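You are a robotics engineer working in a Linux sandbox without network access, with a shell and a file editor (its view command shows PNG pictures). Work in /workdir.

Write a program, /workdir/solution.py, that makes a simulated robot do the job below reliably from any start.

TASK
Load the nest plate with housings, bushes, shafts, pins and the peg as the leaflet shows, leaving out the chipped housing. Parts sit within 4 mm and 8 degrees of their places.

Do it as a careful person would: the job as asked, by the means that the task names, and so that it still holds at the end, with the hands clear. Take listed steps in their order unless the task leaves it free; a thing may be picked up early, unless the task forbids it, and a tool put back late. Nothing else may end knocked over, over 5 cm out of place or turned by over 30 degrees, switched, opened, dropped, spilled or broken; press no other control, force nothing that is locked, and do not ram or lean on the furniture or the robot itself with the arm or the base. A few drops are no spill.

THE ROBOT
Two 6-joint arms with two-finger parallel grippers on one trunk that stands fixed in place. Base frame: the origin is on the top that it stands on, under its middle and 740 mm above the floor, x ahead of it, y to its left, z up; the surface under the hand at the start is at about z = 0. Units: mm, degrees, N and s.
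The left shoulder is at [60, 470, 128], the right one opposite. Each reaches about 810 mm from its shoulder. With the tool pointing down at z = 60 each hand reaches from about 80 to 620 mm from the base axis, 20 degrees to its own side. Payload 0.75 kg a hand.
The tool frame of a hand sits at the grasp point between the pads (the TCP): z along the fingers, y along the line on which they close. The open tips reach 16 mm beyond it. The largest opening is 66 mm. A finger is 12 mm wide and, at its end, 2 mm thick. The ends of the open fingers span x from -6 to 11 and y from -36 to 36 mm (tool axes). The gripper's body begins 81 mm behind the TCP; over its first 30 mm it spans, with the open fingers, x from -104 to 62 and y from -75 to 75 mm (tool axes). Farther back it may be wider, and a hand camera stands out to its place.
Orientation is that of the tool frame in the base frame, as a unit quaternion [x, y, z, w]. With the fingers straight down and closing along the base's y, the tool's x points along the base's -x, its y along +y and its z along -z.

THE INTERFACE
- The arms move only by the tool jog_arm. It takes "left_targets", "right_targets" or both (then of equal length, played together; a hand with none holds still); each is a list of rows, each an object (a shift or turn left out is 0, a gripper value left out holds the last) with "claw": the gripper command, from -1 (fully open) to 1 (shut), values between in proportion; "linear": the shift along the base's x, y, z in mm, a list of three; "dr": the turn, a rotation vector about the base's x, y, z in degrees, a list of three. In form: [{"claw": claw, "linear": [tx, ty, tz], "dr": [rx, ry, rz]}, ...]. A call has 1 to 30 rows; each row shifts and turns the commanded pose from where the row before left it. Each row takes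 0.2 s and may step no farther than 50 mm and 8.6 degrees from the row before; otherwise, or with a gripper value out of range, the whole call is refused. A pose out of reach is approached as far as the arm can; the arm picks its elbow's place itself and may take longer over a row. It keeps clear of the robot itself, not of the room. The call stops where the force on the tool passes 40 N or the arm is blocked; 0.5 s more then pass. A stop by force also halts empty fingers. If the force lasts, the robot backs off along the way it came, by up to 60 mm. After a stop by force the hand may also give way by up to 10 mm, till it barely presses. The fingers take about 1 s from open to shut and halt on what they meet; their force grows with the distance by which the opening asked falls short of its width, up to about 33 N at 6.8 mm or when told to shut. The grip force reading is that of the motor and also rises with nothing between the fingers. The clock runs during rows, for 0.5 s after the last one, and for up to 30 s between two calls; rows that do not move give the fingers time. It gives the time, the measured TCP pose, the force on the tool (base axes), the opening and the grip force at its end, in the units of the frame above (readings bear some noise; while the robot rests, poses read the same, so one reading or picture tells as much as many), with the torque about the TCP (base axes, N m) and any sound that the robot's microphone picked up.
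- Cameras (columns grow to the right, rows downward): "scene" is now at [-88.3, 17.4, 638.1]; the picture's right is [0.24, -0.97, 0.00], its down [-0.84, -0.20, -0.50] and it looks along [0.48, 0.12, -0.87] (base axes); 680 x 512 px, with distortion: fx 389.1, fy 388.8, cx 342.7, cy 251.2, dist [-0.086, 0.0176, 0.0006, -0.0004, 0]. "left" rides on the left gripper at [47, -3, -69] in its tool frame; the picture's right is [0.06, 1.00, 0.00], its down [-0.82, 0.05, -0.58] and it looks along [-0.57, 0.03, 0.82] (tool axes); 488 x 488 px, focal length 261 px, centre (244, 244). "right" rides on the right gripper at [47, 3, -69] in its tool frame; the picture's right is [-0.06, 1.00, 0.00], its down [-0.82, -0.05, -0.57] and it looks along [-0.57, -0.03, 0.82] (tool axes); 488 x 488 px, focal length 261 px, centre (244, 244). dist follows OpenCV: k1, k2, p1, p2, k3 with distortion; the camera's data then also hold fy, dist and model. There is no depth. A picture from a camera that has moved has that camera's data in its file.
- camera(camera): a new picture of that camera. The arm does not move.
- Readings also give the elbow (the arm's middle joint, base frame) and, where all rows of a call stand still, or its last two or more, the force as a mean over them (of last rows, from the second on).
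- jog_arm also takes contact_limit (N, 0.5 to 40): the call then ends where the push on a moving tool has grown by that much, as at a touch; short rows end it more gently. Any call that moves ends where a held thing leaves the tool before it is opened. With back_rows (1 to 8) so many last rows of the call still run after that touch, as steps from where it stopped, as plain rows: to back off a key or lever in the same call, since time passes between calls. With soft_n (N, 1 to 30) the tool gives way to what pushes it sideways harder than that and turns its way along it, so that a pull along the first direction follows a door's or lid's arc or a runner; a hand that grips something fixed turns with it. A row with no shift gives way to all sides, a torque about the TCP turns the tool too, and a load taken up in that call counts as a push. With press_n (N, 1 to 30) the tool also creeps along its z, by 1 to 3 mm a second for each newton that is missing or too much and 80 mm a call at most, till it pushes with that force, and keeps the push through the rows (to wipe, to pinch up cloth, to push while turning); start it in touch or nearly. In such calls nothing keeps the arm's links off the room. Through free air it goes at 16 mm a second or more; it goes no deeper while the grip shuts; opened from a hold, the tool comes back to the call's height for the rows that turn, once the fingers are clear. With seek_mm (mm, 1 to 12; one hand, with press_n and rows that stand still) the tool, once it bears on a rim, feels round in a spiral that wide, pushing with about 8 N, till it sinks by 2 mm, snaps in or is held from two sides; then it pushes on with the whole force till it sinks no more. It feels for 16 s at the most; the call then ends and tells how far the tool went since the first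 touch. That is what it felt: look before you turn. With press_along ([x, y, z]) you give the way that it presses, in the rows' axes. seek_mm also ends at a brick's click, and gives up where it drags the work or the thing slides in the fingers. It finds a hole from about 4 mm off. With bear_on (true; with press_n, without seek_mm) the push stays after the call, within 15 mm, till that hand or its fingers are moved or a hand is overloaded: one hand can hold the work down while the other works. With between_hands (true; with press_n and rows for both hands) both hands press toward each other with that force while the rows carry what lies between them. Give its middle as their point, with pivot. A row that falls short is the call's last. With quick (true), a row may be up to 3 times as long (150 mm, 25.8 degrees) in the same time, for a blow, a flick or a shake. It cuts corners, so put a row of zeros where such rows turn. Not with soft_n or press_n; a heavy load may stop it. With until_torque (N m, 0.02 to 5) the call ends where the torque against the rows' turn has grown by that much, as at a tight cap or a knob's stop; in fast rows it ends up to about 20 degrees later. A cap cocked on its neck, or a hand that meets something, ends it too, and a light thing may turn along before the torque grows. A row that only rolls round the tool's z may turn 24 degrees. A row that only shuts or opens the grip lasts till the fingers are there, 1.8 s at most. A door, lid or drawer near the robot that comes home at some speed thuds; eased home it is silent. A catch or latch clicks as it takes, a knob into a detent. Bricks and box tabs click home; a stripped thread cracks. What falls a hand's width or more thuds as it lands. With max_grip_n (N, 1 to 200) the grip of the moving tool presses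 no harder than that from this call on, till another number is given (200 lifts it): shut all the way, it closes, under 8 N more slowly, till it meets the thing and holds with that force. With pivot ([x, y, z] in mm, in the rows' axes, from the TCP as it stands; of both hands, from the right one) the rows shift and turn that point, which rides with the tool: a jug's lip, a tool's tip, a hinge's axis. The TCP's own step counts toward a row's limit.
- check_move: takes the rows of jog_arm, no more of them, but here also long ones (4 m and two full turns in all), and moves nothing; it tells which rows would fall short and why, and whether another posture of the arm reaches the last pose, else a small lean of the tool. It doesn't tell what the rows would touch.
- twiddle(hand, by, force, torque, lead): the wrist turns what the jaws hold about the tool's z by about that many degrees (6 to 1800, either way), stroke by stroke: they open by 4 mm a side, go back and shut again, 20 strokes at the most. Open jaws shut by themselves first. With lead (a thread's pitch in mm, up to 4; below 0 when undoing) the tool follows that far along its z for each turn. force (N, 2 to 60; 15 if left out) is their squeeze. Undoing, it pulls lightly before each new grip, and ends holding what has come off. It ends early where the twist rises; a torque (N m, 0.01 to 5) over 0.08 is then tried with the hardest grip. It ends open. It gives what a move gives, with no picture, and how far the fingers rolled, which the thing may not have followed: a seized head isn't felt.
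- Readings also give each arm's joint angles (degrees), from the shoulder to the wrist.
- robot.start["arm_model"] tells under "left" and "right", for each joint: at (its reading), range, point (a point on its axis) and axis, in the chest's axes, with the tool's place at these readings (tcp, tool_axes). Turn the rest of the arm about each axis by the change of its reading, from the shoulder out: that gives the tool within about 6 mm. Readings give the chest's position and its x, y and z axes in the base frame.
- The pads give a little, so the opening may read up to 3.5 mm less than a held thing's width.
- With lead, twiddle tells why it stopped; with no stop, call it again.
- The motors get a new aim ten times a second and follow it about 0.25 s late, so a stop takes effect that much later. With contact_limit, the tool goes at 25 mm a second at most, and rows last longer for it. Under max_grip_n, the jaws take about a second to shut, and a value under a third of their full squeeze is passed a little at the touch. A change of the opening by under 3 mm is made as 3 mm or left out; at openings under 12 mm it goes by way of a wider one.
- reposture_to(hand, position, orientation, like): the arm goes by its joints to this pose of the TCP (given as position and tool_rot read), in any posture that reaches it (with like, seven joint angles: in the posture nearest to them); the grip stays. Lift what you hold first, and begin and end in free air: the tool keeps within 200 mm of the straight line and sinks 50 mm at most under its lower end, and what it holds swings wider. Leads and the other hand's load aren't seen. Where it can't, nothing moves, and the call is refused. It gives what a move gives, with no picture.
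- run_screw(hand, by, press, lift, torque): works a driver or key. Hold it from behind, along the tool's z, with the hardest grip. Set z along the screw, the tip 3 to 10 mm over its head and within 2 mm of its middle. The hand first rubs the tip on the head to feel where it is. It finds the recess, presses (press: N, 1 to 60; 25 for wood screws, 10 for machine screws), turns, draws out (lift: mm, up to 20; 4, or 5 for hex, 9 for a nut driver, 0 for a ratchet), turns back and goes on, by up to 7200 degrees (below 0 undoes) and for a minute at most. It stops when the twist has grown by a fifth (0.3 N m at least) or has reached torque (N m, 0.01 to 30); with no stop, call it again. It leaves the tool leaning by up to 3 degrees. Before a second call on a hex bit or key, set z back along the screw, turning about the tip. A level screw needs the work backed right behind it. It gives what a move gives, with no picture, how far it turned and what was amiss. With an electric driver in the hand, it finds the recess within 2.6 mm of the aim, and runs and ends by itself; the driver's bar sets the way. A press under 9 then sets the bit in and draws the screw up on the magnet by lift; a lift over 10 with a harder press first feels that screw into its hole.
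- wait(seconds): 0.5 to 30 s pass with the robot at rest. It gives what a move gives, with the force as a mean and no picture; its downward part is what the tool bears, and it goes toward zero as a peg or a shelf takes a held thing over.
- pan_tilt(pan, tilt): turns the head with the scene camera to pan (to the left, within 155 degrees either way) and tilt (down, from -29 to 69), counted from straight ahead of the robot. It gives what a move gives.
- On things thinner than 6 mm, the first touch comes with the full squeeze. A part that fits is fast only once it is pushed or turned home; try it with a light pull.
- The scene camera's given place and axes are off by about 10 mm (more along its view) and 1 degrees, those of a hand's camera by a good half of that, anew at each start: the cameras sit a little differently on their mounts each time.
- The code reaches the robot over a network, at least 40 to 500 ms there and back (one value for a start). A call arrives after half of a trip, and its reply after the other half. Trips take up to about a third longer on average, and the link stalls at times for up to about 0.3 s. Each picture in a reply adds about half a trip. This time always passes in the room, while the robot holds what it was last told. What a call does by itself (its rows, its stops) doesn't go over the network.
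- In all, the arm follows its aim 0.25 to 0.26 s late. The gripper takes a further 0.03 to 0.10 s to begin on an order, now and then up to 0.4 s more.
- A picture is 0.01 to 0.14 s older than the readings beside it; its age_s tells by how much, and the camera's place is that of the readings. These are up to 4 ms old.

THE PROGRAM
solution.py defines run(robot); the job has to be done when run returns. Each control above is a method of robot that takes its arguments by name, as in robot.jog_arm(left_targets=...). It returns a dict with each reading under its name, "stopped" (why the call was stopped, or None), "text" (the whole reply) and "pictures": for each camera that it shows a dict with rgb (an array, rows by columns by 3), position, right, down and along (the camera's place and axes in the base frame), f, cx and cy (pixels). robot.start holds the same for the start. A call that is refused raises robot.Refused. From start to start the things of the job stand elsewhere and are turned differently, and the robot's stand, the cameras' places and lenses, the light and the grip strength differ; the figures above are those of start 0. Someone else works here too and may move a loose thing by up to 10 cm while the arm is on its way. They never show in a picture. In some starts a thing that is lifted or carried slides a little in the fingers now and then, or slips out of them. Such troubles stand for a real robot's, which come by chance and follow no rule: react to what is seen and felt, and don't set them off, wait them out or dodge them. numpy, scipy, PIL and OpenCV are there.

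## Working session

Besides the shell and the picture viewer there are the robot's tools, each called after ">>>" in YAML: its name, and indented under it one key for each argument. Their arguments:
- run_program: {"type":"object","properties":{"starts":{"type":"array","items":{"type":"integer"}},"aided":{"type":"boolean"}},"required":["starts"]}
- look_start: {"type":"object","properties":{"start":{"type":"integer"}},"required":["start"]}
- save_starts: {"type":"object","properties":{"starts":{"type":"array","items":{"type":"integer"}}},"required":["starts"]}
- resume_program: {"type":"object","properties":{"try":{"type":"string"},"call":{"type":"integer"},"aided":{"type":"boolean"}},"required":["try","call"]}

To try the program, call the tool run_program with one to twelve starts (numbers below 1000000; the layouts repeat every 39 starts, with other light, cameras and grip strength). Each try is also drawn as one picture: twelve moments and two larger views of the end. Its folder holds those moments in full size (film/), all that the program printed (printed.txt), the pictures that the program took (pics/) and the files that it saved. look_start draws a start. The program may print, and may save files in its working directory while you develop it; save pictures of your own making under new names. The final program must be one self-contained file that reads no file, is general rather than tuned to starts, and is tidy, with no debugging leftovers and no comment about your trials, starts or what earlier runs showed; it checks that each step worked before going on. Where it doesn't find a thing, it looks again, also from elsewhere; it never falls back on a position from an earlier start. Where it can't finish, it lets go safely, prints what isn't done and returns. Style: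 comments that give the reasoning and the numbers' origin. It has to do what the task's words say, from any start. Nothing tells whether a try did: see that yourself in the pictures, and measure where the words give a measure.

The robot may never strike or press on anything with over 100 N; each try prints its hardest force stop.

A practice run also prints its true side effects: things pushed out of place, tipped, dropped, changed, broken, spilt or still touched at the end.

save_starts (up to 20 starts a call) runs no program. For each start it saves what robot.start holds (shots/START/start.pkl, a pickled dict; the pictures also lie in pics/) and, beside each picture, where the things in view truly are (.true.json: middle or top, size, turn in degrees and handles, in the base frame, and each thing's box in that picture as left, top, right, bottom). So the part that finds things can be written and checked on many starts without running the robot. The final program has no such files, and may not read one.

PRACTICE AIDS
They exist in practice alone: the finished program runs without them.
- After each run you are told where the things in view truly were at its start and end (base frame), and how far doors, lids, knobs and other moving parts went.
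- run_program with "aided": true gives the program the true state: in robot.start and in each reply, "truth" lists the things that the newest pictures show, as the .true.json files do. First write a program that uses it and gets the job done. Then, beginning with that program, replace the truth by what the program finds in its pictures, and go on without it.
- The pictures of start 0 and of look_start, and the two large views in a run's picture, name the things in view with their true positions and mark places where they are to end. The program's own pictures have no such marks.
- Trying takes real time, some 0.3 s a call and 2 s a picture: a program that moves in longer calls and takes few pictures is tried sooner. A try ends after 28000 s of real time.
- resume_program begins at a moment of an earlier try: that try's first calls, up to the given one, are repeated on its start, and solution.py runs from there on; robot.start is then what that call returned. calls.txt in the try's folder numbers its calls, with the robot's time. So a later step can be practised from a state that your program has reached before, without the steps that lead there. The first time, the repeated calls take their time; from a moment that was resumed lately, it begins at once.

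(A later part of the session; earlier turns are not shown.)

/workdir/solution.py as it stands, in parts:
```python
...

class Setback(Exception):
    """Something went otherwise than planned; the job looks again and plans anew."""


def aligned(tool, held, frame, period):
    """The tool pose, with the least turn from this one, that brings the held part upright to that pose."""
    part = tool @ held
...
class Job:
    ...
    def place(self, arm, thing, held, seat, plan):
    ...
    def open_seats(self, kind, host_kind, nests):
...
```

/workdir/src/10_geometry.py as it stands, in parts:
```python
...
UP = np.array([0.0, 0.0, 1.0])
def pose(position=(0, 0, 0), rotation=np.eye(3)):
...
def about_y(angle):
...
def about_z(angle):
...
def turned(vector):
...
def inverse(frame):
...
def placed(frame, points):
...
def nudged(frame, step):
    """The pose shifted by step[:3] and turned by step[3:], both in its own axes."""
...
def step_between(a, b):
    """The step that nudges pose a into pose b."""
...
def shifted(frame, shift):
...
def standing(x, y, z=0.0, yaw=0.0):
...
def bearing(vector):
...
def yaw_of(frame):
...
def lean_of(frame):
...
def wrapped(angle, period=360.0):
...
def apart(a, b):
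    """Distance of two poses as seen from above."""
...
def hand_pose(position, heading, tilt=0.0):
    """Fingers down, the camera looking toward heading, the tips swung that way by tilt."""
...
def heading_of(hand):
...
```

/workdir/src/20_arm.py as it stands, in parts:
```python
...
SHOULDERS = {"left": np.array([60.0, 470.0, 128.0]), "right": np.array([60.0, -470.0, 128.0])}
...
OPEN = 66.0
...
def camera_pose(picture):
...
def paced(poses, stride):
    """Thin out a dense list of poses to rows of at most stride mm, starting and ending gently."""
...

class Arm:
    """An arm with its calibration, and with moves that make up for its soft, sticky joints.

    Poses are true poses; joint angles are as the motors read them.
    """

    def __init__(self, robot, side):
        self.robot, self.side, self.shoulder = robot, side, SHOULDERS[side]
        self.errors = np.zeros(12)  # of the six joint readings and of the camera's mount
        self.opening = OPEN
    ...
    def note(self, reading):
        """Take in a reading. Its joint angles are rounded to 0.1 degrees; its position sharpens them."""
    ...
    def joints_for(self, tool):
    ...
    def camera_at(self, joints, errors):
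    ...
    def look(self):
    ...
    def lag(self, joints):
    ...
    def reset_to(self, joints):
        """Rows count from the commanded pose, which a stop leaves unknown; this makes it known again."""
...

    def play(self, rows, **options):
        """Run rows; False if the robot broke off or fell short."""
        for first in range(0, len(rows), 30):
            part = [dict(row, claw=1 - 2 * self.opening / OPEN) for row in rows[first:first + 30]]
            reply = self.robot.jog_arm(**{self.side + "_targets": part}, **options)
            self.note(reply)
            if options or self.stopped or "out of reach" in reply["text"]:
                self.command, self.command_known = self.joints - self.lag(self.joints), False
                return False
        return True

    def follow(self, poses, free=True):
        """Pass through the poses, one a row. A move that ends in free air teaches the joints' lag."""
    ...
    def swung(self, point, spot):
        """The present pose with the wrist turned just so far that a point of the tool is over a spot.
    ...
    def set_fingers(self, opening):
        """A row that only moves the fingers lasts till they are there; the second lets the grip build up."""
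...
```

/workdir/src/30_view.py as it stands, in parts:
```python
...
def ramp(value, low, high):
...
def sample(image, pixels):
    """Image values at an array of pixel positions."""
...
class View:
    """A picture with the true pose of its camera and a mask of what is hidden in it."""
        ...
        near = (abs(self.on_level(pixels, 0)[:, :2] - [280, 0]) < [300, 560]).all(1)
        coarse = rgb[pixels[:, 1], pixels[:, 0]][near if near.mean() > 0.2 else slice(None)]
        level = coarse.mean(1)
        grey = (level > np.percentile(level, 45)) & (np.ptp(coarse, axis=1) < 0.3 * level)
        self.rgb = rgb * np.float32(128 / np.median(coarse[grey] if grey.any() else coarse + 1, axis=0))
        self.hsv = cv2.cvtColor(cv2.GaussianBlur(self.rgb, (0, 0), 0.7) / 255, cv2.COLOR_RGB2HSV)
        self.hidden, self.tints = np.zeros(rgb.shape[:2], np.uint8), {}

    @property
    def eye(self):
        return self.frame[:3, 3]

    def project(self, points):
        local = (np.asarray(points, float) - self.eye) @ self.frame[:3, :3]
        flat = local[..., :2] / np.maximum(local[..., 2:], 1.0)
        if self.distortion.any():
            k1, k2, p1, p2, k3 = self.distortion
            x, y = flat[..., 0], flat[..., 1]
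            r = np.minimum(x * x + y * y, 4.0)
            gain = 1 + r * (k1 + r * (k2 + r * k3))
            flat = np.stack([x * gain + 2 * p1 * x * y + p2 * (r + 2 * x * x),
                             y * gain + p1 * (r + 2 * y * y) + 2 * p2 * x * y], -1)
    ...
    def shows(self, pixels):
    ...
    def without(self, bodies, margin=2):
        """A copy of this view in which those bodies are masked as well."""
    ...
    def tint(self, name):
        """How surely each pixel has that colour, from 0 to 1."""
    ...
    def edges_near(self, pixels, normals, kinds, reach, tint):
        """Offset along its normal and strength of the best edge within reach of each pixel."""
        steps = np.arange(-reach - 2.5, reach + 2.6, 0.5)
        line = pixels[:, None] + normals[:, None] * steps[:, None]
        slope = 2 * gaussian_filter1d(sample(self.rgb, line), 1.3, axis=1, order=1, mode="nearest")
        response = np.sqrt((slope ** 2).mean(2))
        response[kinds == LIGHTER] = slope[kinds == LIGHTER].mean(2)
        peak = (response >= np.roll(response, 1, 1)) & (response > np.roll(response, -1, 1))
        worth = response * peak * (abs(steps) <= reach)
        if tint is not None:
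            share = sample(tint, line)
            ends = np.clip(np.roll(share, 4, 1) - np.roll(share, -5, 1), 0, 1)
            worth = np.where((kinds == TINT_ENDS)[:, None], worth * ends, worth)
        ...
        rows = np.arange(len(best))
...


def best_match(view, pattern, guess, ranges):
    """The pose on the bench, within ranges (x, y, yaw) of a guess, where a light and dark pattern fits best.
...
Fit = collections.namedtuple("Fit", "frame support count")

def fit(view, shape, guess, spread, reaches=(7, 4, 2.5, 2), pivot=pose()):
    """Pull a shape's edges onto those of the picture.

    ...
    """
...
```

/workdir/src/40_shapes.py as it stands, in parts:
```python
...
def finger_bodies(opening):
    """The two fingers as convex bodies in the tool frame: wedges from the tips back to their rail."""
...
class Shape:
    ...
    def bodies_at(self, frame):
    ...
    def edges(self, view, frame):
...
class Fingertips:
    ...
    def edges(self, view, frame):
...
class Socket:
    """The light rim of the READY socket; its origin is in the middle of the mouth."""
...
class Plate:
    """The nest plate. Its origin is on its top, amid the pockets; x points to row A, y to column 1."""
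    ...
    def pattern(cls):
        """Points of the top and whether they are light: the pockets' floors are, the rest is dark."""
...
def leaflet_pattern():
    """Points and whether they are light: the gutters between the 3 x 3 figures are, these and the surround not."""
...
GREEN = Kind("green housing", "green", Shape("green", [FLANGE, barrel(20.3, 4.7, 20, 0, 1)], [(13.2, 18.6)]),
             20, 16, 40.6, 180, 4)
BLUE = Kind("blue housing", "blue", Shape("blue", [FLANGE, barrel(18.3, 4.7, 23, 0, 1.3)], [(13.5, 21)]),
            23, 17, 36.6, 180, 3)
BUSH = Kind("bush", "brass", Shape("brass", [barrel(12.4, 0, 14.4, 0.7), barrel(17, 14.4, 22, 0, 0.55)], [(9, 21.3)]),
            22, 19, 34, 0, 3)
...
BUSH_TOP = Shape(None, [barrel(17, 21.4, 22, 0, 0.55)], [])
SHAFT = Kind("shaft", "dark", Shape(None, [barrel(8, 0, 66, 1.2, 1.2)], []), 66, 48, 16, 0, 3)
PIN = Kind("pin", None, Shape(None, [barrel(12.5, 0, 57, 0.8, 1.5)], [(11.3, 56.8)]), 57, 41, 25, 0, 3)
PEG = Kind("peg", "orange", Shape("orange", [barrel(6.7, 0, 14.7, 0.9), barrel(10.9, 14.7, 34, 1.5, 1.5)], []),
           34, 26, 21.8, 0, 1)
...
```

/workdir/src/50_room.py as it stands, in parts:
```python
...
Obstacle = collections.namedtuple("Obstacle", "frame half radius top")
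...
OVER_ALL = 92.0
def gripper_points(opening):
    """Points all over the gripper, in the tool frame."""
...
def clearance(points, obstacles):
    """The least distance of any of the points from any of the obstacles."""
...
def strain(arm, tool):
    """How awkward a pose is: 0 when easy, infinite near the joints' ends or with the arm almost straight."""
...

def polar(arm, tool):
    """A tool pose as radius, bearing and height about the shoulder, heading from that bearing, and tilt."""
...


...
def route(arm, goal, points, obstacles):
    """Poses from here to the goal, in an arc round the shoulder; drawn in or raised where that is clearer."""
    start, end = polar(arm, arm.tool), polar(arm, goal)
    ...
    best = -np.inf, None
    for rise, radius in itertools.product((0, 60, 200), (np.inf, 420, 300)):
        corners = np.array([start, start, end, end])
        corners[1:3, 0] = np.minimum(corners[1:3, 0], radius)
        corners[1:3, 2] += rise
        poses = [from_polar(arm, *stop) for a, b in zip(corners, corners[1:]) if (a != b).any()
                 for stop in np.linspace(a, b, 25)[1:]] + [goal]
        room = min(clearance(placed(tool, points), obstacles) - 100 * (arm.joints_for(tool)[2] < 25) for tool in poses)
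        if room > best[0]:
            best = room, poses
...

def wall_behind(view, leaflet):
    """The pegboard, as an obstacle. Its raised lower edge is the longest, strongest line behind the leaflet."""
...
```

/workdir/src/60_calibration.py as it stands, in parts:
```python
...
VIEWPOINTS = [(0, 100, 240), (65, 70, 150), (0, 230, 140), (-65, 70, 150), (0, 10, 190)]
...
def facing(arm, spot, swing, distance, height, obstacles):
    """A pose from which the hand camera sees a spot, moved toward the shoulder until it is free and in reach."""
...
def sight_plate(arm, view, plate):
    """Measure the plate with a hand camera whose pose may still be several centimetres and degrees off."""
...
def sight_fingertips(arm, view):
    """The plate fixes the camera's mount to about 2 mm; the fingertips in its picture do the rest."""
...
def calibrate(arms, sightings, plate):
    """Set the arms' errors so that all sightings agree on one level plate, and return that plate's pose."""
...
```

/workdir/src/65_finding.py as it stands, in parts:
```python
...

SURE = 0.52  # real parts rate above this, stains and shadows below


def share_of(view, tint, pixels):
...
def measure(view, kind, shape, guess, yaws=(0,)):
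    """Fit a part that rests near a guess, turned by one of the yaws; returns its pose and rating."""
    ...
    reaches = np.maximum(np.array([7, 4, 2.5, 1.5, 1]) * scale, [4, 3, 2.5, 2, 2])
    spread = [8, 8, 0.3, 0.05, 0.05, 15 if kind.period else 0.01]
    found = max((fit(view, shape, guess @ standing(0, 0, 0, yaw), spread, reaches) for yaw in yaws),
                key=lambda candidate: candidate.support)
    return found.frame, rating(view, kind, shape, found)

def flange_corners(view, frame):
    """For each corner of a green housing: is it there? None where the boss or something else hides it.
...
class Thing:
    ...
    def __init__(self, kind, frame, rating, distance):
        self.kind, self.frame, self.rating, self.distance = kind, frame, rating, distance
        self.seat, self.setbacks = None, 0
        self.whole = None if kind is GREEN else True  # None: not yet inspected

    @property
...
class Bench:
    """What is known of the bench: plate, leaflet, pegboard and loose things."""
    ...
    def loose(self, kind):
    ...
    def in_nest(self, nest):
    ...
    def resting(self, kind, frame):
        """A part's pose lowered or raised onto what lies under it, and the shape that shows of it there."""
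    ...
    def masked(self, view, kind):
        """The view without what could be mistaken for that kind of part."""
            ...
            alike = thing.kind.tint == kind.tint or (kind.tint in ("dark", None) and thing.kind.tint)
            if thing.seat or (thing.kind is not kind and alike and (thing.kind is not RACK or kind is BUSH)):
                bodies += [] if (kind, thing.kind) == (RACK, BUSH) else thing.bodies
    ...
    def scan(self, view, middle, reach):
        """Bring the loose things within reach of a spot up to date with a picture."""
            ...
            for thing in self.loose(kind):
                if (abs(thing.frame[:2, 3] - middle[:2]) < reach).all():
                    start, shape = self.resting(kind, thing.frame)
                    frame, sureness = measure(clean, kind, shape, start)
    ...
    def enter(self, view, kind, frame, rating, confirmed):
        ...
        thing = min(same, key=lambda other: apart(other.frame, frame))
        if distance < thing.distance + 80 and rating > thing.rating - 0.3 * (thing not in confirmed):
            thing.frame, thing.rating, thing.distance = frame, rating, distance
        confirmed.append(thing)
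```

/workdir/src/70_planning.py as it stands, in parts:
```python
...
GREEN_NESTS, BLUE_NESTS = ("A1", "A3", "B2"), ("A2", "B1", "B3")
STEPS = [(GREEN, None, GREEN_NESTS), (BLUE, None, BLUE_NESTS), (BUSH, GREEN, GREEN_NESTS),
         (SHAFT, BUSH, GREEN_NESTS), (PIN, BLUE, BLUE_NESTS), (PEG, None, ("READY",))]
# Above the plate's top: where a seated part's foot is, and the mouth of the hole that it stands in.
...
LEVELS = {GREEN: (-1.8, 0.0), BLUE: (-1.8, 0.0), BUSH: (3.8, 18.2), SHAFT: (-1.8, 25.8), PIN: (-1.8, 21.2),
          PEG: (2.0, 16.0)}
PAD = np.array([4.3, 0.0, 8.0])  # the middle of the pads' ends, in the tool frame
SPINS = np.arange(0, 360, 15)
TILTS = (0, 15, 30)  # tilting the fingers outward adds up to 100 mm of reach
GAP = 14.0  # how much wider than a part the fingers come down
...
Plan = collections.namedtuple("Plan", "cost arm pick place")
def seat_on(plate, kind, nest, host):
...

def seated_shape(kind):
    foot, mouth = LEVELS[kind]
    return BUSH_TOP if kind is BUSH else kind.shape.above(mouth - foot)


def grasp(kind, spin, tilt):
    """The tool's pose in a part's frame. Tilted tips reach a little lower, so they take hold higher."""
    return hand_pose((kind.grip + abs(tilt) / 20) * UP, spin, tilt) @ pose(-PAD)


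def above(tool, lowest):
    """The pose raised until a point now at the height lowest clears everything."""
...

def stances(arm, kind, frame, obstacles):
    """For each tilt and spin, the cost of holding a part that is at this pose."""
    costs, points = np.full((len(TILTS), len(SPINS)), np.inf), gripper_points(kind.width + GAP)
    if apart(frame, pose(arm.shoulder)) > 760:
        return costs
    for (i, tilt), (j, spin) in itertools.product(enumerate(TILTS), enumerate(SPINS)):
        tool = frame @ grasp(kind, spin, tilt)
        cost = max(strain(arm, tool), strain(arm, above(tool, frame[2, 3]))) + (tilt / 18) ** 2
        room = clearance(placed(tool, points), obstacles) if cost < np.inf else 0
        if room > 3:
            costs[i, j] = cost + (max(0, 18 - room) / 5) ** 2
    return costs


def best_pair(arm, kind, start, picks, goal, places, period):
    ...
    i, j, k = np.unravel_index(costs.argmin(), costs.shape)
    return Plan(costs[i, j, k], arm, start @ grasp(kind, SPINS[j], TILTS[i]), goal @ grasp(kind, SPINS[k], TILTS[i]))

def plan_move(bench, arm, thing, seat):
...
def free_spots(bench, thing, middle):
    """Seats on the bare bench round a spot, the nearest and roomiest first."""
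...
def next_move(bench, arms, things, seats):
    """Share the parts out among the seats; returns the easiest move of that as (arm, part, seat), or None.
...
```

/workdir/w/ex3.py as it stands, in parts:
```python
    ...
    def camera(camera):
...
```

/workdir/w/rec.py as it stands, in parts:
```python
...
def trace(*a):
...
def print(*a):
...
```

```bash
cd /workdir && cp -r src /tmp/src_ctx5 && python3 - <<'E'
import re
def sub(path,a,b,n=1):
    s=open(path).read();assert s.count(a)>=1,(path,a);open(path,'w').write(s.replace(a,b) if n==0 else s.replace(a,b,n))
A='src/20_arm.py'
sub(A,'''class Arm:
    """An arm with''','''class Setback(Exception):
    """Something went otherwise than planned; the job looks again and plans anew."""


class Arm:
    """An arm with''')
sub(A,'''    def play(self, rows, **options):
        """Run rows; False if the robot broke off or fell short."""''','''    def play(self, rows):
        """Run rows; False if they fell short. A stop, by force or because a part fell, is a setback."""''')
sub(A,'''            reply = self.robot.jog_arm(**{self.side + "_targets": part}, **options)
            self.note(reply)
            if options or self.stopped or "out of reach" in reply["text"]:
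                self.command, self.command_known = self.joints - self.lag(self.joints), False
''','''            reply = self.robot.jog_arm(**{self.side + "_targets": part})
            self.note(reply)
            if self.stopped or "out of reach" in reply["text"]:
                self.command, self.command_known = self.joints - self.lag(self.joints), False
                if self.stopped:
                    raise Setback(self.stopped.split(";")[0])
''')
V='src/30_view.py'
s=open(V).read()
s=s[:s.index('def fit(')]+'''def fit(views, shape, guess, spread, reaches=(7, 4, 2.5, 2), pivot=pose()):
    """Pull a shape's edges onto those of one or more pictures.

    spread tells how far the guess may be off along and about the axes of pivot, a pose in the
    shape's frame. support is the share of the count visible edge points that found an edge.
    """
    # Blur and glare make a part look a little stouter or slimmer. That is fitted too, lest it be taken for depth.
    prior, step = np.diag(1 / np.square(np.r_[spread, shape.swell])), np.zeros(7)

    def frame_at(change):
        return nudged(guess @ pivot, change[:6]) @ inverse(pivot)

    def matched(view, reach):
        """For each edge point: its distance from the picture's edge, that edge's strength, and seven slopes."""
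        def pixels_at(change):
            return view.project(placed(frame_at(change), points * (1 + change[6] / 100 * (1 - UP))))

        points, normals, kinds = shape.edges(view, frame_at(step))
        pixels = pixels_at(step)
        offsets, strength = view.edges_near(pixels, normals, kinds, reach, shape.tint)
        slopes = [((pixels_at(step + 0.01 * axis) - pixels) * normals).sum(1) / 0.01 for axis in np.eye(7)]
        seen = view.shows(pixels) & view.shows(pixels + 2 * normals) & view.shows(pixels - 2 * normals)
        return np.stack([-offsets, strength, *slopes], 1)[seen]

    for reach in reaches:
        table = np.vstack([matched(view, reach) for view in views])
        if len(table) < 8:
            return Fit(guess, 0.0, 0)
        miss, strength, slopes = table[:, 0], table[:, 1], table[:, 2:]
        # Neighbouring points err alike, so a long outline counts as 60 points of 0.5 pixels' scatter.
        trust = ramp(strength, 1.0, 5.0) * 4 * min(1.0, 60 * len(views) / len(table))
        for scale in np.array([0.7, 0.5, 0.35, 0.25, 0.25]) * reach:
            weighted = slopes.T * trust / (1 + (miss / scale) ** 2) ** 2
            change = -np.linalg.solve(weighted @ slopes + prior, weighted @ miss + prior @ step)
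            step, miss = step + change, miss + slopes @ change
    return Fit(frame_at(step), float(np.mean((abs(miss) < 1.1) & (strength > 2))), len(table))


def best_fit(views, shape, guesses, *settings):
    return max((fit(views, shape, guess, *settings) for guess in guesses), key=lambda found: found.support)


'''
s=s.replace('''        if tint is not None:
            share = sample(tint, line)''','''        if tint:
            share = sample(self.tint(tint), line)''')
open(V,'w').write(s)
sub('src/60_calibration.py','fit(view, ','fit([view], ',0)
F='src/65_finding.py'
sub(F,'''    spread = [8, 8, 0.3, 0.05, 0.05, 15 if kind.period else 0.01]
    found = max((fit(view, shape, guess @ standing(0, 0, 0, yaw), spread, reaches) for yaw in yaws),
                key=lambda candidate: candidate.support)
''','''    spread = [8, 8, 0.3, 0.05, 0.05, 15 if kind.period or lean_of(guess) > FALLEN else 0.01]
    found = best_fit([view], shape, [guess @ standing(0, 0, 0, yaw) for yaw in yaws], spread, reaches,
                     pose(kind.height / 2 * UP, guess[:3, :3].T))
''')
sub(F,'''SURE = 0.52  # real parts rate above this, stains and shadows below
''','''SURE = 0.52  # real parts rate above this, stains and shadows below
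FALLEN = 9.0  # a part that leans less is righted by the closing fingers
''')
sub(F,'''        self.seat, self.setbacks = None, 0
''','''        self.seat, self.setbacks = None, 0
        self.astray = False  # True if it does not simply stand on the bench or in the rack
''')
sub(F,'''    @property
    def bodies(self):''','''    @property
    def middle(self):
        return placed(self.frame, self.kind.height / 2 * UP)

    @property
    def bodies(self):''')
sub(F,'''            if thing.seat or (thing''','''            if thing.seat or thing.astray or (thing''')
sub(F,'''                if (abs(thing.frame[:2, 3] - middle[:2]) < reach).all():
                    start''','''                if (abs(thing.frame[:2, 3] - middle[:2]) < reach).all() and not thing.astray:
                    start''')
sub(F,'''        if distance < thing.distance + 80 and rating > thing.rating - 0.3 * (thing not in confirmed):
''','''        if distance < thing.distance + 80 and rating > thing.rating - 0.3 * (thing not in confirmed) and not thing.astray:
''')
R='src/50_room.py'
sub(R,'''def polar(arm, tool):''','''def passable(arm, tool):
    """Near a straight elbow or wrist the joints would have to race to follow the rows."""
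    joints = arm.joints_for(tool)
    return joints[2] > 25 and joints[4] > 8 and abs(joints[3]) < 130


def polar(arm, tool):''')
sub(R,'''drawn in or raised where that is clearer."""''','''drawn in, raised or untilted if need be."""''')
sub(R,'''    for rise, radius in itertools.product((0, 60, 200), (np.inf, 420, 300)):''','''    for rise, radius, tilt in itertools.product((0, 60, 200), (np.inf, 420, 300), (1, 0)):''')
sub(R,'''        corners[1:3, 2] += rise
''','''        corners[1:3, 2] += rise
        corners[1:3, 4] *= tilt
''')
sub(R,'''100 * (arm.joints_for(tool)[2] < 25) for tool''','''100 * (not passable(arm, tool)) for tool''')
P='src/70_planning.py'
sub(P,'''def stances(arm, kind, frame, obstacles):
    """For each tilt and spin, the cost of holding a part that is at this pose."""
    costs, points = np.full((len(TILTS), len(SPINS)), np.inf), gripper_points(kind.width + GAP)
    if apart(frame, pose(arm.shoulder)) > 760:
        return costs
    for (i, tilt), (j, spin) in itertools.product(enumerate(TILTS), enumerate(SPINS)):
        tool = frame @ grasp(kind, spin, tilt)
        cost = max(strain(arm, tool), strain(arm, above(tool, frame[2, 3]))) + (tilt / 18) ** 2
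        room = clearance(placed(tool, points), obstacles) if cost < np.inf else 0
        if room > 3:
            costs[i, j] = cost + (max(0, 18 - room) / 5) ** 2
    return costs
''','''def stance(arm, tool, lowest, points, obstacles, least=3.0):
    """The cost of a pose that the hand comes straight down to, with at least that much room round its points."""
    cost = max(strain(arm, tool), strain(arm, above(tool, lowest)))
    room = clearance(placed(tool, points), obstacles) if cost < np.inf else 0
    return cost + (max(0, 18 - room) / 5) ** 2 if room > least else np.inf


def stances(arm, kind, frame, obstacles):
    """For each tilt and spin, the cost of holding a part that stands at this pose."""
    if apart(frame, pose(arm.shoulder)) > 760:
        return np.full((len(TILTS), len(SPINS)), np.inf)
    points = gripper_points(kind.width + GAP)
    return np.array([[stance(arm, grasp(kind, frame, spin, tilt), frame[2, 3], points, obstacles) + (tilt / 18) ** 2
                      for spin in SPINS] for tilt in TILTS])
''')
sub(P,'''def grasp(kind, spin, tilt):
    """The tool's pose in a part's frame. Tilted tips reach a little lower, so they take hold higher."""
    return hand_pose((kind.grip + abs(tilt) / 20) * UP, spin, tilt) @ pose(-PAD)
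''','''def grasp(kind, frame, spin, tilt):
    """The tool's pose on a part. Tilted tips reach a little lower, so they take hold higher."""
    return hand_pose(placed(frame, kind.grip * UP) + abs(tilt) / 20 * UP, yaw_of(frame) + spin, tilt) @ pose(-PAD)
''')
sub(P,'''arm, start @ grasp(kind, SPINS[j], TILTS[i]), goal @ grasp(kind, SPINS[k], TILTS[i]))''','''arm, grasp(kind, start, SPINS[j], TILTS[i]), grasp(kind, goal, SPINS[k], TILTS[i]))''')
E
cat > src/80_job.py <<'E'
# ---------------------------------------------------------------- the job


def aligned(tool, held, frame, period):
    """The tool pose, with the least turn from this one, that brings the held part upright to that pose."""
    part = tool @ held
    righting = Rotation.align_vectors([UP], [part[:3, 2]])[0].as_matrix()
    rotation = about_z(wrapped(yaw_of(frame) - bearing(righting @ part[:3, 0]), period) if period else 0) @ righting
    return pose(frame[:3, 3] - rotation @ part[:3, 3], rotation) @ tool


def hovering(tool):
    """The pose raised until the fingertips, which reach up to 18 mm below the TCP, clear everything."""
    return above(tool, tool[2, 3] - 18)


class Job:
    def __init__(self, robot):
        self.robot, self.arms = robot, [Arm(robot, side) for side in SHOULDERS]
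        self.bench, self.working, self.head_error = None, None, pose()
        # The part that is being moved, until it is seen to rest again; its pose in the tool frame
        # as it was taken and as last seen; and where a part last went missing.
        self.load, self.taken, self.held, self.mishap = None, None, None, np.zeros(3)

    # ---- getting about

    @staticmethod
    def parking(arm):
        """Beside the shoulder and so high that the arm hides nothing of the bench from the head."""
        side = np.sign(arm.shoulder[1])
        return hand_pose([270, 520 * side, 320], 15 * side)

    def holds(self, arm):
        return self.load is not None and arm.opening == 0 and arm.width > 5

    def travel(self, arm, goal):
        """Go high over the bench. One arm works at a time."""
        if self.working is not arm:
            self.park()
            self.working = arm
        load = self.load.kind.shape.bodies_at(self.held) if self.holds(arm) else []
        points = np.vstack([gripper_points(max(arm.opening, arm.width)), *load])
        lowest = placed(arm.tool, points)[:, 2].min()
        if lowest < OVER_ALL - 8:
            arm.move(above(arm.tool, lowest))
        for _ in range(2):
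            if not arm.command_known:
                arm.reset_to(arm.command)
            if arm.follow(paced(route(arm, goal, points, self.bench.obstacles()), 35)):
                return
        raise Setback(f"the {arm.side} arm fell short of its goal")

    def park(self):
        if self.working:
            self.travel(self.working, self.parking(self.working))
            self.working = None

    # ---- looking

    def head_view(self, pan):
        self.robot.pan_tilt(pan=pan, tilt=58)
        picture = self.robot.camera(camera="scene")["pictures"]["scene"]
        return View(picture, camera_pose(picture) @ self.head_error)

    def correct_head(self, view, plate):
        """The plate's known pose corrects that of the head camera, which is some 10 mm and a degree off."""
        seen = fit([view], Plate(), shifted(best_match(view, Plate.pattern(), plate, (32, 32, 0))[0], Plate.TOP * UP),
                   [10, 10, 10, 0.5, 0.5, 2], (4, 2.5, 2, 2)).frame
        change = inverse(view.frame) @ plate @ inverse(seen) @ view.frame
        view.frame, self.head_error = view.frame @ change, self.head_error @ change

    def find_fixtures(self, view, plate):
        leaflet, score = best_match(view, leaflet_pattern(), plate @ standing(220, 0), (144, 304, 24))
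        trace("leaflet", leaflet[:2, 3], yaw_of(leaflet), score)  #D
        return Bench(plate, leaflet, wall_behind(view, leaflet)) if score > 0.5 else None

    def set_up(self):
        """Find plate and leaflet, calibrate both arms on the plate, and survey the bench."""
        for arm in self.arms:
            arm.reset_to(arm.joints_for(self.parking(arm)))
        for pan in (0, 25, -25):
            overview = self.head_view(pan)
            plate, score = best_match(overview, Plate.pattern(), standing(320, 0), (176, 448, 32))
            if score > 0.7:
                plate = shifted(plate, Plate.TOP * UP)
                self.correct_head(overview, plate)
                self.bench = self.find_fixtures(overview, plate)
            if self.bench:
                break
        else:
            raise Setback("the plate or the leaflet is not in sight")
        sightings, views = [], []
        unknown_parts = [Obstacle(pose(), (2000, 2000), 0, SHAFT.height + 5)]
        for arm in self.arms:
            for viewpoint in VIEWPOINTS:
                tool = facing(arm, plate[:3, 3], *viewpoint, self.bench.obstacles() + unknown_parts)
                if tool is not None and sum(s.arm is arm for s in sightings) < 5:
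                    self.travel(arm, tool)
                    views.append((arm, arm.joints, arm.look()))
                    sightings += sight_plate(arm, views[-1][2], plate)
                    plate = calibrate(self.arms, sightings, plate)
            if sum(s.arm is arm for s in sightings) < 3:
                raise Setback(f"the {arm.side} hand's camera does not make out the plate")
            self.park()
            sightings += sight_fingertips(arm, arm.look())
        plate = calibrate(self.arms, sightings, plate)
        trace("calibrated", plate[:2, 3], yaw_of(plate), [(s.arm.side[0], int(s.of_plate)) for s in sightings])  #D
        self.correct_head(overview, plate)
        self.bench = self.find_fixtures(overview, plate) or self.bench
        self.bench.plate = plate
        self.survey_from_head()
        for arm, joints, view in views:
            view.frame = arm.camera_at(joints, arm.errors)
            self.bench.scan(view, plate[:2, 3], 300)

    def survey_from_head(self):
        self.park()
        for pan, y, reach in ((0, 0, 480), (40, 400, 380), (-40, -400, 380)):
            self.bench.scan(self.head_view(pan), np.array([360, y]), np.array([420, reach]))

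    def views_of(self, arm, spot, swings, distance, height):
        """Pictures of a spot with a hand camera, from those of the sides that the arm can get to."""
        views = []
        for swing in swings:
            tool = facing(arm, np.r_[spot[:2], 0], swing, distance, height, self.bench.obstacles())
            if tool is not None:
                arm.opening = OPEN
                self.travel(arm, tool)
                views.append(arm.look())
        return views

    def nearest_arm(self, spot):
        """The working arm is kept unless the other one is much nearer."""
        return min(self.arms, key=lambda arm: apart(pose(spot), pose(arm.shoulder)) - 80 * (arm is self.working))

    def candidates(self, kind):
        return [thing for thing in self.bench.loose(kind) if thing.whole is not False]

    def hunt(self, kind, spot):
        """Look round a spot from three sides for a part that may lie in any way, even in a seat."""
        views = self.views_of(self.nearest_arm(spot), spot, (-70, 0, 70), 50, 150)
        trace("hunt", kind.name, spot, len(views))  #D
        thing = self.bench.find_astray(views, kind, spot)
        if thing:
            self.bench.things.append(thing)
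            for seat in open_seats(self.bench, kind):
                if sits_in(seat, kind, thing.frame):
                    self.note_seated(thing, seat)
        for view in views:
            self.bench.scan(view, spot[:2], 150)

    def search(self, kind, count):
        """Look again until that many parts of the kind are known: from the head, then all over with the hands."""
        self.survey_from_head()
        # Housings tend to lie on the left and the other parts on the right; each hand searches its own side.
        spots = [(arm, np.array([x, y * np.sign(arm.shoulder[1]), 0])) for arm in self.arms[::1 if kind.period else -1]
                 for x, y in ((330, 250), (520, 130), (560, 400), (400, 600), (150, 640), (130, 230), (200, 20))]
        for arm, spot in spots:
            if len(self.candidates(kind)) < count:
                for view in self.views_of(arm, spot, [0], 60, 190):
                    self.bench.scan(view, spot[:2], 200)
        for _, spot in sorted(spots, key=lambda pair: np.linalg.norm(pair[1] - self.mishap)):
            if len(self.candidates(kind)) < count:
                self.hunt(kind, spot)

    def inspect(self, arm, thing, view):
        """Tell whether a green housing is whole, from more sides if its boss hides a corner."""
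        first, seen = thing.frame, set()
        further = (other for swing in (70, -70, 0) for other in self.views_of(arm, thing.middle, [swing], 30, 120))
        for view in itertools.chain([view], further):
            self.bench.scan(view, thing.middle, 100)
            if thing not in self.bench.things:
                return
            corners = flange_corners(view, thing.frame)
            trace("corners", corners)  #D
            # Corners are told apart by where they point, as the fit may turn the housing half round.
            places = placed(inverse(first) @ thing.frame, [[24, 19, 0], [24, -19, 0], [-24, -19, 0], [-24, 19, 0]])
            seen |= {tuple(place[:2] > 0) for place, there in zip(places, corners) if there}
            if False in corners or len(seen) == 4:
                thing.whole = False not in corners
                return
        if all(other.whole is not False for other in self.bench.things):
            raise Setback("a green housing could not be seen all round")
        thing.whole = True  # only one is chipped

    # ---- picking

    def descend(self, arm, point, spot, tolerance):
        """Lower a point of the tool to a spot, then trim with the wrist until it is within tolerance sideways."""
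        for trim in range(4):
            miss = spot - placed(arm.tool, point)
            if trim and np.hypot(*miss[:2]) < tolerance:
                break
            arm.move(shifted(arm.swung(point, spot), min(miss[2], 0) * UP), 10)
        trace("  descend", trim, spot - placed(arm.tool, point))  #D

    def approach(self, arm, thing, seat):
        """Hover over a part, make sure of it and of its neighbours, and return the plan for it."""
        arm.opening = OPEN
        self.travel(arm, hovering(plan_move(self.bench, arm, thing, seat).pick))
        view = arm.look()
        self.bench.scan(view, thing.middle, 130)
        if thing in self.bench.things and thing.whole is None:
            self.inspect(arm, thing, view)
        if thing not in self.bench.things:
            raise Setback(f"a {thing.kind.name} is not where it was")
        plan = plan_move(self.bench, arm, thing, seat)
        if not thing.whole or plan.cost == np.inf:
            raise Setback("a chipped housing stays where it is" if not thing.whole else "no room for the fingers")
        return plan

    def pick(self, thing, plan):
        """Take the part and lift it clear of what it stood on."""
        arm, kind = plan.arm, thing.kind
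        change = step_between(arm.tool, hovering(plan.pick))
        if np.linalg.norm(change[:3]) > 15 or np.linalg.norm(change[3:]) > 8:
            self.travel(arm, hovering(plan.pick))
        self.bench.things.remove(thing)
        self.load, pad = thing, placed(plan.pick, PAD)
        # The last look is taken with the tips 8 mm over the part.
        arm.opening = kind.width + GAP
        arm.move(shifted(plan.pick, (np.vstack(thing.bodies)[:, 2].max() + 16 - pad[2]) * UP))
        shape = kind.shape if thing.astray else self.bench.resting(kind, thing.frame)[1]
        frame, sureness = measure(self.bench.masked(arm.look(), kind), kind, shape, thing.frame)
        trace("  close look", frame[:3, 3] - thing.frame[:3, 3], sureness)  #D
        if sureness < 0.35 or apart(frame, thing.frame) > 8:
            raise Setback(f"a {kind.name} has gone from under the hand")
        pad, thing.frame = placed(frame @ inverse(thing.frame), pad), frame
        self.descend(arm, PAD, pad + 6 * UP, 1.5)
        arm.move(shifted(arm.swung(PAD, pad), (pad - placed(arm.tool, PAD)) * UP), 6)
        trace("  grasp miss", placed(inverse(arm.tool), pad) - PAD)  #D
        before, self.held = arm.tool, inverse(arm.tool) @ frame
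        arm.set_fingers(0)
        trace("  width", arm.width)  #D
        # The pads give by about 1.5 mm.
        if abs(arm.width + 1.5 - kind.width) > 4:
            arm.set_fingers(kind.width + GAP)
            raise Setback(f"the fingers missed a {kind.name}")
        # The hand creeps while it shuts. It then centres the part between the fingers and squares it to them.
        held = inverse(nudged(before, 0.7 * step_between(before, arm.tool))) @ frame
        squaring = turned(np.degrees(np.cross(held[:3, 2], held[:3, 2] * [1, 0, 1])))
        grip = placed(held, kind.grip * UP)
        self.taken = self.held = pose(grip * [1, 0, 1], squaring) @ shifted(held, -grip)
        # Straight up and slowly at first, as a shaft stands 15 mm deep in its rack.
        arm.move(shifted(arm.tool, 22 * UP), 8, free=False)

    # ---- placing

    def sight_seat(self, view, kind, seat):
        """Measure a seat anew, by the part that has its hole, or else by the plate."""
        plate = self.bench.plate
        if seat.host:
            host = seat.host.kind
            seat.host.frame = standing(*seat.host.frame[:2, 3], Plate.TOP + LEVELS[host][0], yaw_of(seat.host.frame))
            found = fit([view], seated_shape(host), seat.host.frame,
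                        [2, 2, 0.3, 0.05, 0.05, 2 if host.period else 0.01])
            trace("  host", found.frame[:3, 3] - seat.host.frame[:3, 3], found.support, found.count)  #D
            if found.support > 0.5:
                seat.host.frame = found.frame
            return seat_on(plate, kind, seat.nest, seat.host)
        view = view.without([body for thing in self.bench.things for body in thing.bodies])
        if kind is PEG:
            shape, centre = Socket(), pose(Plate.SOCKET)
        else:
            shape, centre = Plate([nest for nest in Plate.NESTS if not self.bench.in_nest(nest)]), pose()
        found = fit([view], shape, plate @ centre, [2, 2, 0.3, 0.1, 0.1, 0.3], (5, 3, 2, 2))
        if found.support > 0.6:
            plate = found.frame @ inverse(centre)
        trace("  seat", seat_on(plate, kind, seat.nest, None).frame[:3, 3] - seat.frame[:3, 3], found.support, found.count)  #D
        return seat_on(plate, kind, seat.nest, None)

    def sight_both(self, arm, seat):
        """Measure the held part and its seat in one picture, so that the arm's errors cancel; returns the seat."""
        kind = self.load.kind
        if not self.holds(arm):
            raise Setback(f"a {kind.name} slipped out of the fingers")
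        view, guess = arm.look(), arm.tool @ self.taken
        # In the fingers a part can slide down and swing about the closing line, but hardly move otherwise.
        pivot = inverse(guess) @ standing(*placed(arm.tool, PAD), heading_of(arm.tool))
        found = best_fit([view], BUSH_TOP if kind is BUSH else kind.shape,
                         [shifted(guess, -slide * UP) for slide in range(0, int(kind.height - kind.grip) + 7, 3)],
                         [0.5, 0.5, 4, 0.4, 3, 1.5], (6, 3, 2, 2), pivot)
        trace("  held", step_between(guess @ pivot, found.frame @ pivot), found.support, found.count)  #D
        if found.support > 0.5:
            self.held = inverse(arm.tool) @ found.frame
        return self.sight_seat(view.without(kind.shape.bodies_at(arm.tool @ self.held), 3), kind, seat)

    def plunge(self, arm, aim, level):
        """Lower the held part's foot to a level; False if something holds it up.

        The soft arm presses with about 1 N for each mm that it stays short. The chamfers are too
        rough to guide a part in, so one that bears on a rim is led round in small circles till it drops.
        """
        foot = self.held[:3, 3]
        arm.move(shifted(arm.swung(foot, aim), (level - placed(arm.tool, foot)[2]) * UP), 4, free=False)
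        trace("  plunge", placed(arm.tool, foot) - np.r_[aim[:2], level])  #D
        if placed(arm.tool, foot)[2] > level + 3.5:
            # Pressing drifts the foot away from the arm, so the circles begin on the near side.
            ring = [aim + 2 * about_z(heading_of(arm.tool) + angle)[:, 0] for angle in range(180, 901, 45)]
            arm.follow([arm.swung(foot, spot) for spot in ring + [aim]], free=False)
            trace("  wiggled", placed(arm.tool, foot) - np.r_[aim[:2], level])  #D
        return placed(arm.tool, foot)[2] < level + 3.5

    def insert(self, arm, seat, offset):
        """Line the part up over the mouth, aside by an offset, and lower it; returns the seat and whether it went in."""
        kind = self.load.kind
        for height in (30, 14):
            tool = aligned(arm.tool, self.held, seat.frame, kind.period)
            arm.move(shifted(tool, (seat.mouth + height - seat.frame[2, 3]) * UP))
            seat = self.sight_both(arm, seat)
        foot, aim = self.held[:3, 3], seat.frame[:3, 3] + about_z(heading_of(arm.tool)) @ np.r_[offset, 0]
        self.descend(arm, foot, np.r_[aim[:2], seat.mouth + 6], 0.6)
        # The fingertips stay above the mouth, so a bush, whose flange they reach past, drops the last of the way.
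        tips = placed(arm.tool, np.vstack(finger_bodies(arm.width)))[:, 2].min() - placed(arm.tool, foot)[2]
        bottom = max(aim[2] - 1, seat.mouth + 1 - tips)
        # In stages, as a bush has a ledge 7.6 mm down its bore.
        for level in [level for level in (seat.mouth - 7, seat.mouth - 15) if level > bottom + 3] + [bottom]:
            if not self.plunge(arm, aim, level):
                arm.move(shifted(arm.tool, (seat.mouth + 8 - placed(arm.tool, foot)[2]) * UP), 8, free=False)
                return seat, False
        return seat, True

    def release(self, arm):
        """Let go where the part stands, and return a picture of it from above."""
        self.load.frame = arm.tool @ self.held
        arm.set_fingers(self.load.kind.width + GAP)
        arm.move(shifted(arm.tool, 25 * UP), 10)
        arm.opening = OPEN
        arm.move(hovering(arm.tool))
        return arm.look()

    def note_seated(self, thing, seat):
        thing.frame = standing(*thing.frame[:2, 3], seat.frame[2, 3], yaw_of(thing.frame))
        thing.seat, thing.astray = seat.nest, False

    def seat_load(self, plan, seat):
        arm, thing, kind = plan.arm, self.load, self.load.kind
        self.travel(arm, above(aligned(plan.place, self.held, seat.frame, kind.period), seat.frame[2, 3]))
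        seat = self.sight_both(arm, seat)
        # The circles find a hole from 1.6 mm off; the offsets double that.
        for offset in ((0, 0), (0, 0), (-2, 0), (2, 0), (0, 2), (0, -2)):
            seat, inside = self.insert(arm, seat, offset)
            if inside:
                break
        else:
            raise Setback(f"a {kind.name} would not go into {seat.nest}")
        view = self.release(arm)
        seat = self.sight_seat(view.without(seated_shape(kind).bodies_at(seat.frame), 3), kind, seat)
        frame = seen_in([view], kind, seat)
        if frame is None:
            raise Setback(f"a {kind.name} does not seem to sit in {seat.nest}")
        thing.frame = frame
        self.note_seated(thing, seat)
        self.bench.things.append(thing)
        self.load = None

    def set_down(self, plan):
        """Put the held part on the bare bench."""
        arm, thing = plan.arm, self.load
        lowest = np.vstack(thing.kind.shape.bodies_at(plan.place @ self.held))[:, 2].min()
        self.travel(arm, above(plan.place, lowest))
        arm.move(shifted(plan.place, (12 - lowest) * UP))
        arm.move(shifted(arm.tool, (plan.place[2, 3] - lowest - 1.5 - arm.tool[2, 3]) * UP), 4, free=False)
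        if not self.holds(arm):
            raise Setback(f"a {thing.kind.name} slipped out of the fingers")
        view = self.release(arm)
        guess = standing(*thing.frame[:2, 3], 0, yaw_of(thing.frame))
        frame, sureness = measure(self.bench.masked(view, thing.kind), thing.kind, thing.kind.shape, guess)
        trace("  set down", frame[:3, 3] - thing.frame[:3, 3], lean_of(thing.frame), sureness)  #D
        if lean_of(thing.frame) < 45 and sureness > SURE:
            thing.frame, thing.rating, thing.astray = frame, sureness, False
            thing.distance = np.linalg.norm(thing.middle - view.eye)
            self.bench.things.append(thing)
            self.load = None

    # ---- the steps

    def recover(self):
        """A move did not end as planned. A part that is still held is set down; any other is looked for."""
        arm, thing = self.working, self.load
        if self.holds(arm):
            self.set_down(plan_aside(self.bench, arm, thing, self.held))
            return
        if arm.opening == 0:
            thing.frame = arm.tool @ self.held
        arm.move(hovering(arm.tool))
        self.mishap = thing.middle * [1, 1, 0]
        self.hunt(thing.kind, self.mishap)
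        self.load = None

    def advance(self, kind, seats):
        """Make the next move toward filling these seats; False if none is possible."""
        if len(self.candidates(kind)) < len(seats) and not any(thing.astray for thing in self.candidates(kind)):
            self.search(kind, len(seats))
        # A part that has gone astray may be in the others' way, so it comes first.
        things = [thing for thing in self.candidates(kind) if thing.astray] or self.candidates(kind)
        for thing in things:
            if lean_of(thing.frame) > FALLEN:
                plan = plan_righting(self.bench, self.arms, thing)
                if plan.cost == np.inf:
                    return False
                trace("righting", kind.name, plan.cost, polar(plan.arm, plan.pick), polar(plan.arm, plan.place))  #D
                self.pick(thing, plan)
                self.set_down(plan)
                return True
        move = things and next_move(self.bench, self.arms, things, seats)
        if not move:
            return False
        arm, thing, seat = move
        trace(kind.name, arm.side, thing.frame[:2, 3], "->", seat.nest or seat.frame[:2, 3])  #D
        thing.setbacks += 1
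        plan = self.approach(arm, thing, seat)
        trace("  plan", plan.cost, polar(arm, plan.pick), polar(arm, plan.place))  #D
        self.pick(thing, plan)
        if seat.nest:
            self.seat_load(plan, seat)
        else:
            self.set_down(plan)
            thing.setbacks = 0
        return True

    def do_step(self, kind):
        for _ in range(30):
            seats = open_seats(self.bench, kind)
            try:
                if self.load:
                    self.recover()
                elif not seats:
                    return
                elif not self.advance(kind, seats):
                    break
            except Setback as setback:
                print(f"Looking again: {setback}.")
        raise Setback(f"no {kind.name} can be found and brought to its seat")


def run(robot):
    job = Job(robot)
    job.set_up()
    for kind in STEPS:
        job.do_step(kind)
    job.park()
E
python3 - <<'E'
def sub(path,a,b,n=1):
    s=open(path).read();assert s.count(a)>=1,(path,a);open(path,'w').write(s.replace(a,b) if n==0 else s.replace(a,b,n))
P='/workdir/src/70_planning.py'
sub(P,'''STEPS = [(GREEN, None, GREEN_NESTS), (BLUE, None, BLUE_NESTS), (BUSH, GREEN, GREEN_NESTS),
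         (SHAFT, BUSH, GREEN_NESTS), (PIN, BLUE, BLUE_NESTS), (PEG, None, ("READY",))]''','''STEPS = {GREEN: (None, GREEN_NESTS), BLUE: (None, BLUE_NESTS), BUSH: (GREEN, GREEN_NESTS),
         SHAFT: (BUSH, GREEN_NESTS), PIN: (BLUE, BLUE_NESTS), PEG: (None, ("READY",))}''')
sub(P,'''def seated_shape(kind):
    foot, mouth = LEVELS[kind]
    return BUSH_TOP if kind is BUSH else kind.shape.above(mouth - foot)
''','''def open_seats(bench, kind):
    (host, nests), seats = STEPS[kind], []
    for nest in nests:
        inside = {thing.kind: thing for thing in bench.in_nest(nest)}
        if kind not in inside and (host is None or host in inside):
            seats.append(seat_on(bench.plate, kind, nest, inside.get(host)))
    return seats


def seated_shape(kind):
    foot, mouth = LEVELS[kind]
    return BUSH_TOP if kind is BUSH else kind.shape.above(mouth - foot)


def sits_in(seat, kind, frame):
    """Is a part at this pose home? The limits lie between a seat's play and the task's 4 mm and 8 degrees."""
    miss = placed(frame, kind.height / 2 * UP) - placed(seat.frame, kind.height / 2 * UP)
    turn = wrapped(yaw_of(frame) - yaw_of(seat.frame), kind.period) if kind.period else 0
    return np.hypot(*miss[:2]) < 2.8 and abs(miss[2]) < 2.8 and lean_of(frame) < 4.5 and abs(turn) < 5


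def seen_in(views, kind, seat):
    """A part's pose if the pictures show it home in a seat, rather than caught higher up; else None."""
    rises = np.arange(0, seat.mouth - seat.frame[2, 3] + 3, 7)
    found = best_fit(views, seated_shape(kind), [shifted(seat.frame, rise * UP) for rise in rises],
                     [1.5, 1.5, 1.5, 1.5, 1.5, 3 if kind.period else 0.01], (6, 3, 2, 2), pose(kind.height / 2 * UP))
    trace("  seen", step_between(*(f @ pose(kind.height / 2 * UP) for f in (seat.frame, found.frame))), found.support, found.count)  #D
    return found.frame if found.support > 0.55 and sits_in(seat, kind, found.frame) else None
''')
open(P,'a').write('''def plan_aside(bench, arm, thing, held, tilt=None):
    """The easiest pose at that tilt, or else the present one, in which a held part rests on a free spot."""
    tilt = polar(arm, arm.tool)[4] if tilt is None else tilt
    obstacles, points = bench.obstacles(thing), gripper_points(thing.kind.width + GAP)
    plans = [Plan(np.inf, arm, None, None)]
    # Both this arm and the regrasp that follows have it easiest about 400 mm from the shoulder.
    for spot in free_spots(bench, thing, arm.shoulder + 400 * about_z(polar(arm, pose(thing.middle))[1])[:, 0]):
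        for heading in SPINS:
            tool = hand_pose((0, 0, 0), heading, tilt)
            body = np.vstack(thing.kind.shape.bodies_at(tool @ held))
            tool = shifted(tool, spot.frame[:3, 3] - np.r_[body[:, :2].mean(0), body[:, 2].min()])
            # A part that is laid down with its top toward the shoulder would be hard to stand up from there.
            inward = (tool @ held)[:2, 2] @ (arm.shoulder - tool[:3, 3])[:2] > 0.3 * apart(tool, pose(arm.shoulder))
            plans.append(Plan(stance(arm, tool, 0, points, obstacles) + 8 * inward, arm, None, tool))
    return min(plans, key=lambda plan: plan.cost)


def plan_righting(bench, arms, thing):
    """How to stand a fallen part up on the bench or, if no grasp allows that, to lay it where one will.

    The fingers close level and across the part's axis. The hand tips by the part's lean between
    taking and setting down; beyond -40 and 50 degrees its cameras would touch the bench.
    """
    kind, points = thing.kind, gripper_points(thing.kind.width + GAP)
    obstacles = bench.obstacles(thing) + [Obstacle(pose(), (2000, 2000), 0, 0)]
    ends = [thing.frame] + [thing.frame @ pose(kind.height * UP, about_y(180))] * (kind in (SHAFT, PIN))
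    for goal in (0, 90):
        picks = []
        for arm, frame, sign, end_tilt in itertools.product(arms, ends, (1, -1), range(-40, 51, 10)):
            tilt, heading = end_tilt - sign * (lean_of(frame) - goal), bearing(sign * frame[:3, 2])
            # The tips reach 7 to 9 mm below the pads; they must still get past the part's middle.
            for rise in (0, 2, 4, 5.5) * (-46 < tilt < 56):
                tool = hand_pose(placed(frame, kind.grip * UP) + rise * UP, heading, tilt) @ pose(-PAD)
                cost = stance(arm, tool, 0, points, obstacles, 1.5) + rise ** 2 / 5 + (tilt ** 2 + end_tilt ** 2) / 900
                picks.append((cost, arm, tool, inverse(tool) @ frame, end_tilt))
        for cost, arm, tool, held, end_tilt in sorted(picks, key=lambda pick: pick[0])[:12]:
            plan = plan_aside(bench, arm, thing, held, end_tilt) if cost < np.inf else Plan(cost, arm, None, None)
            if plan.cost < np.inf:
                return plan._replace(pick=tool)
    return plan


''')
E
tail -c 300 src/65_finding.py
```

```text
thing = min(same, key=lambda other: apart(other.frame, frame))
        if distance < thing.distance + 80 and rating > thing.rating - 0.3 * (thing not in confirmed) and not thing.astray:
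            thing.frame, thing.rating, thing.distance = frame, rating, distance
        confirmed.append(thing)
```

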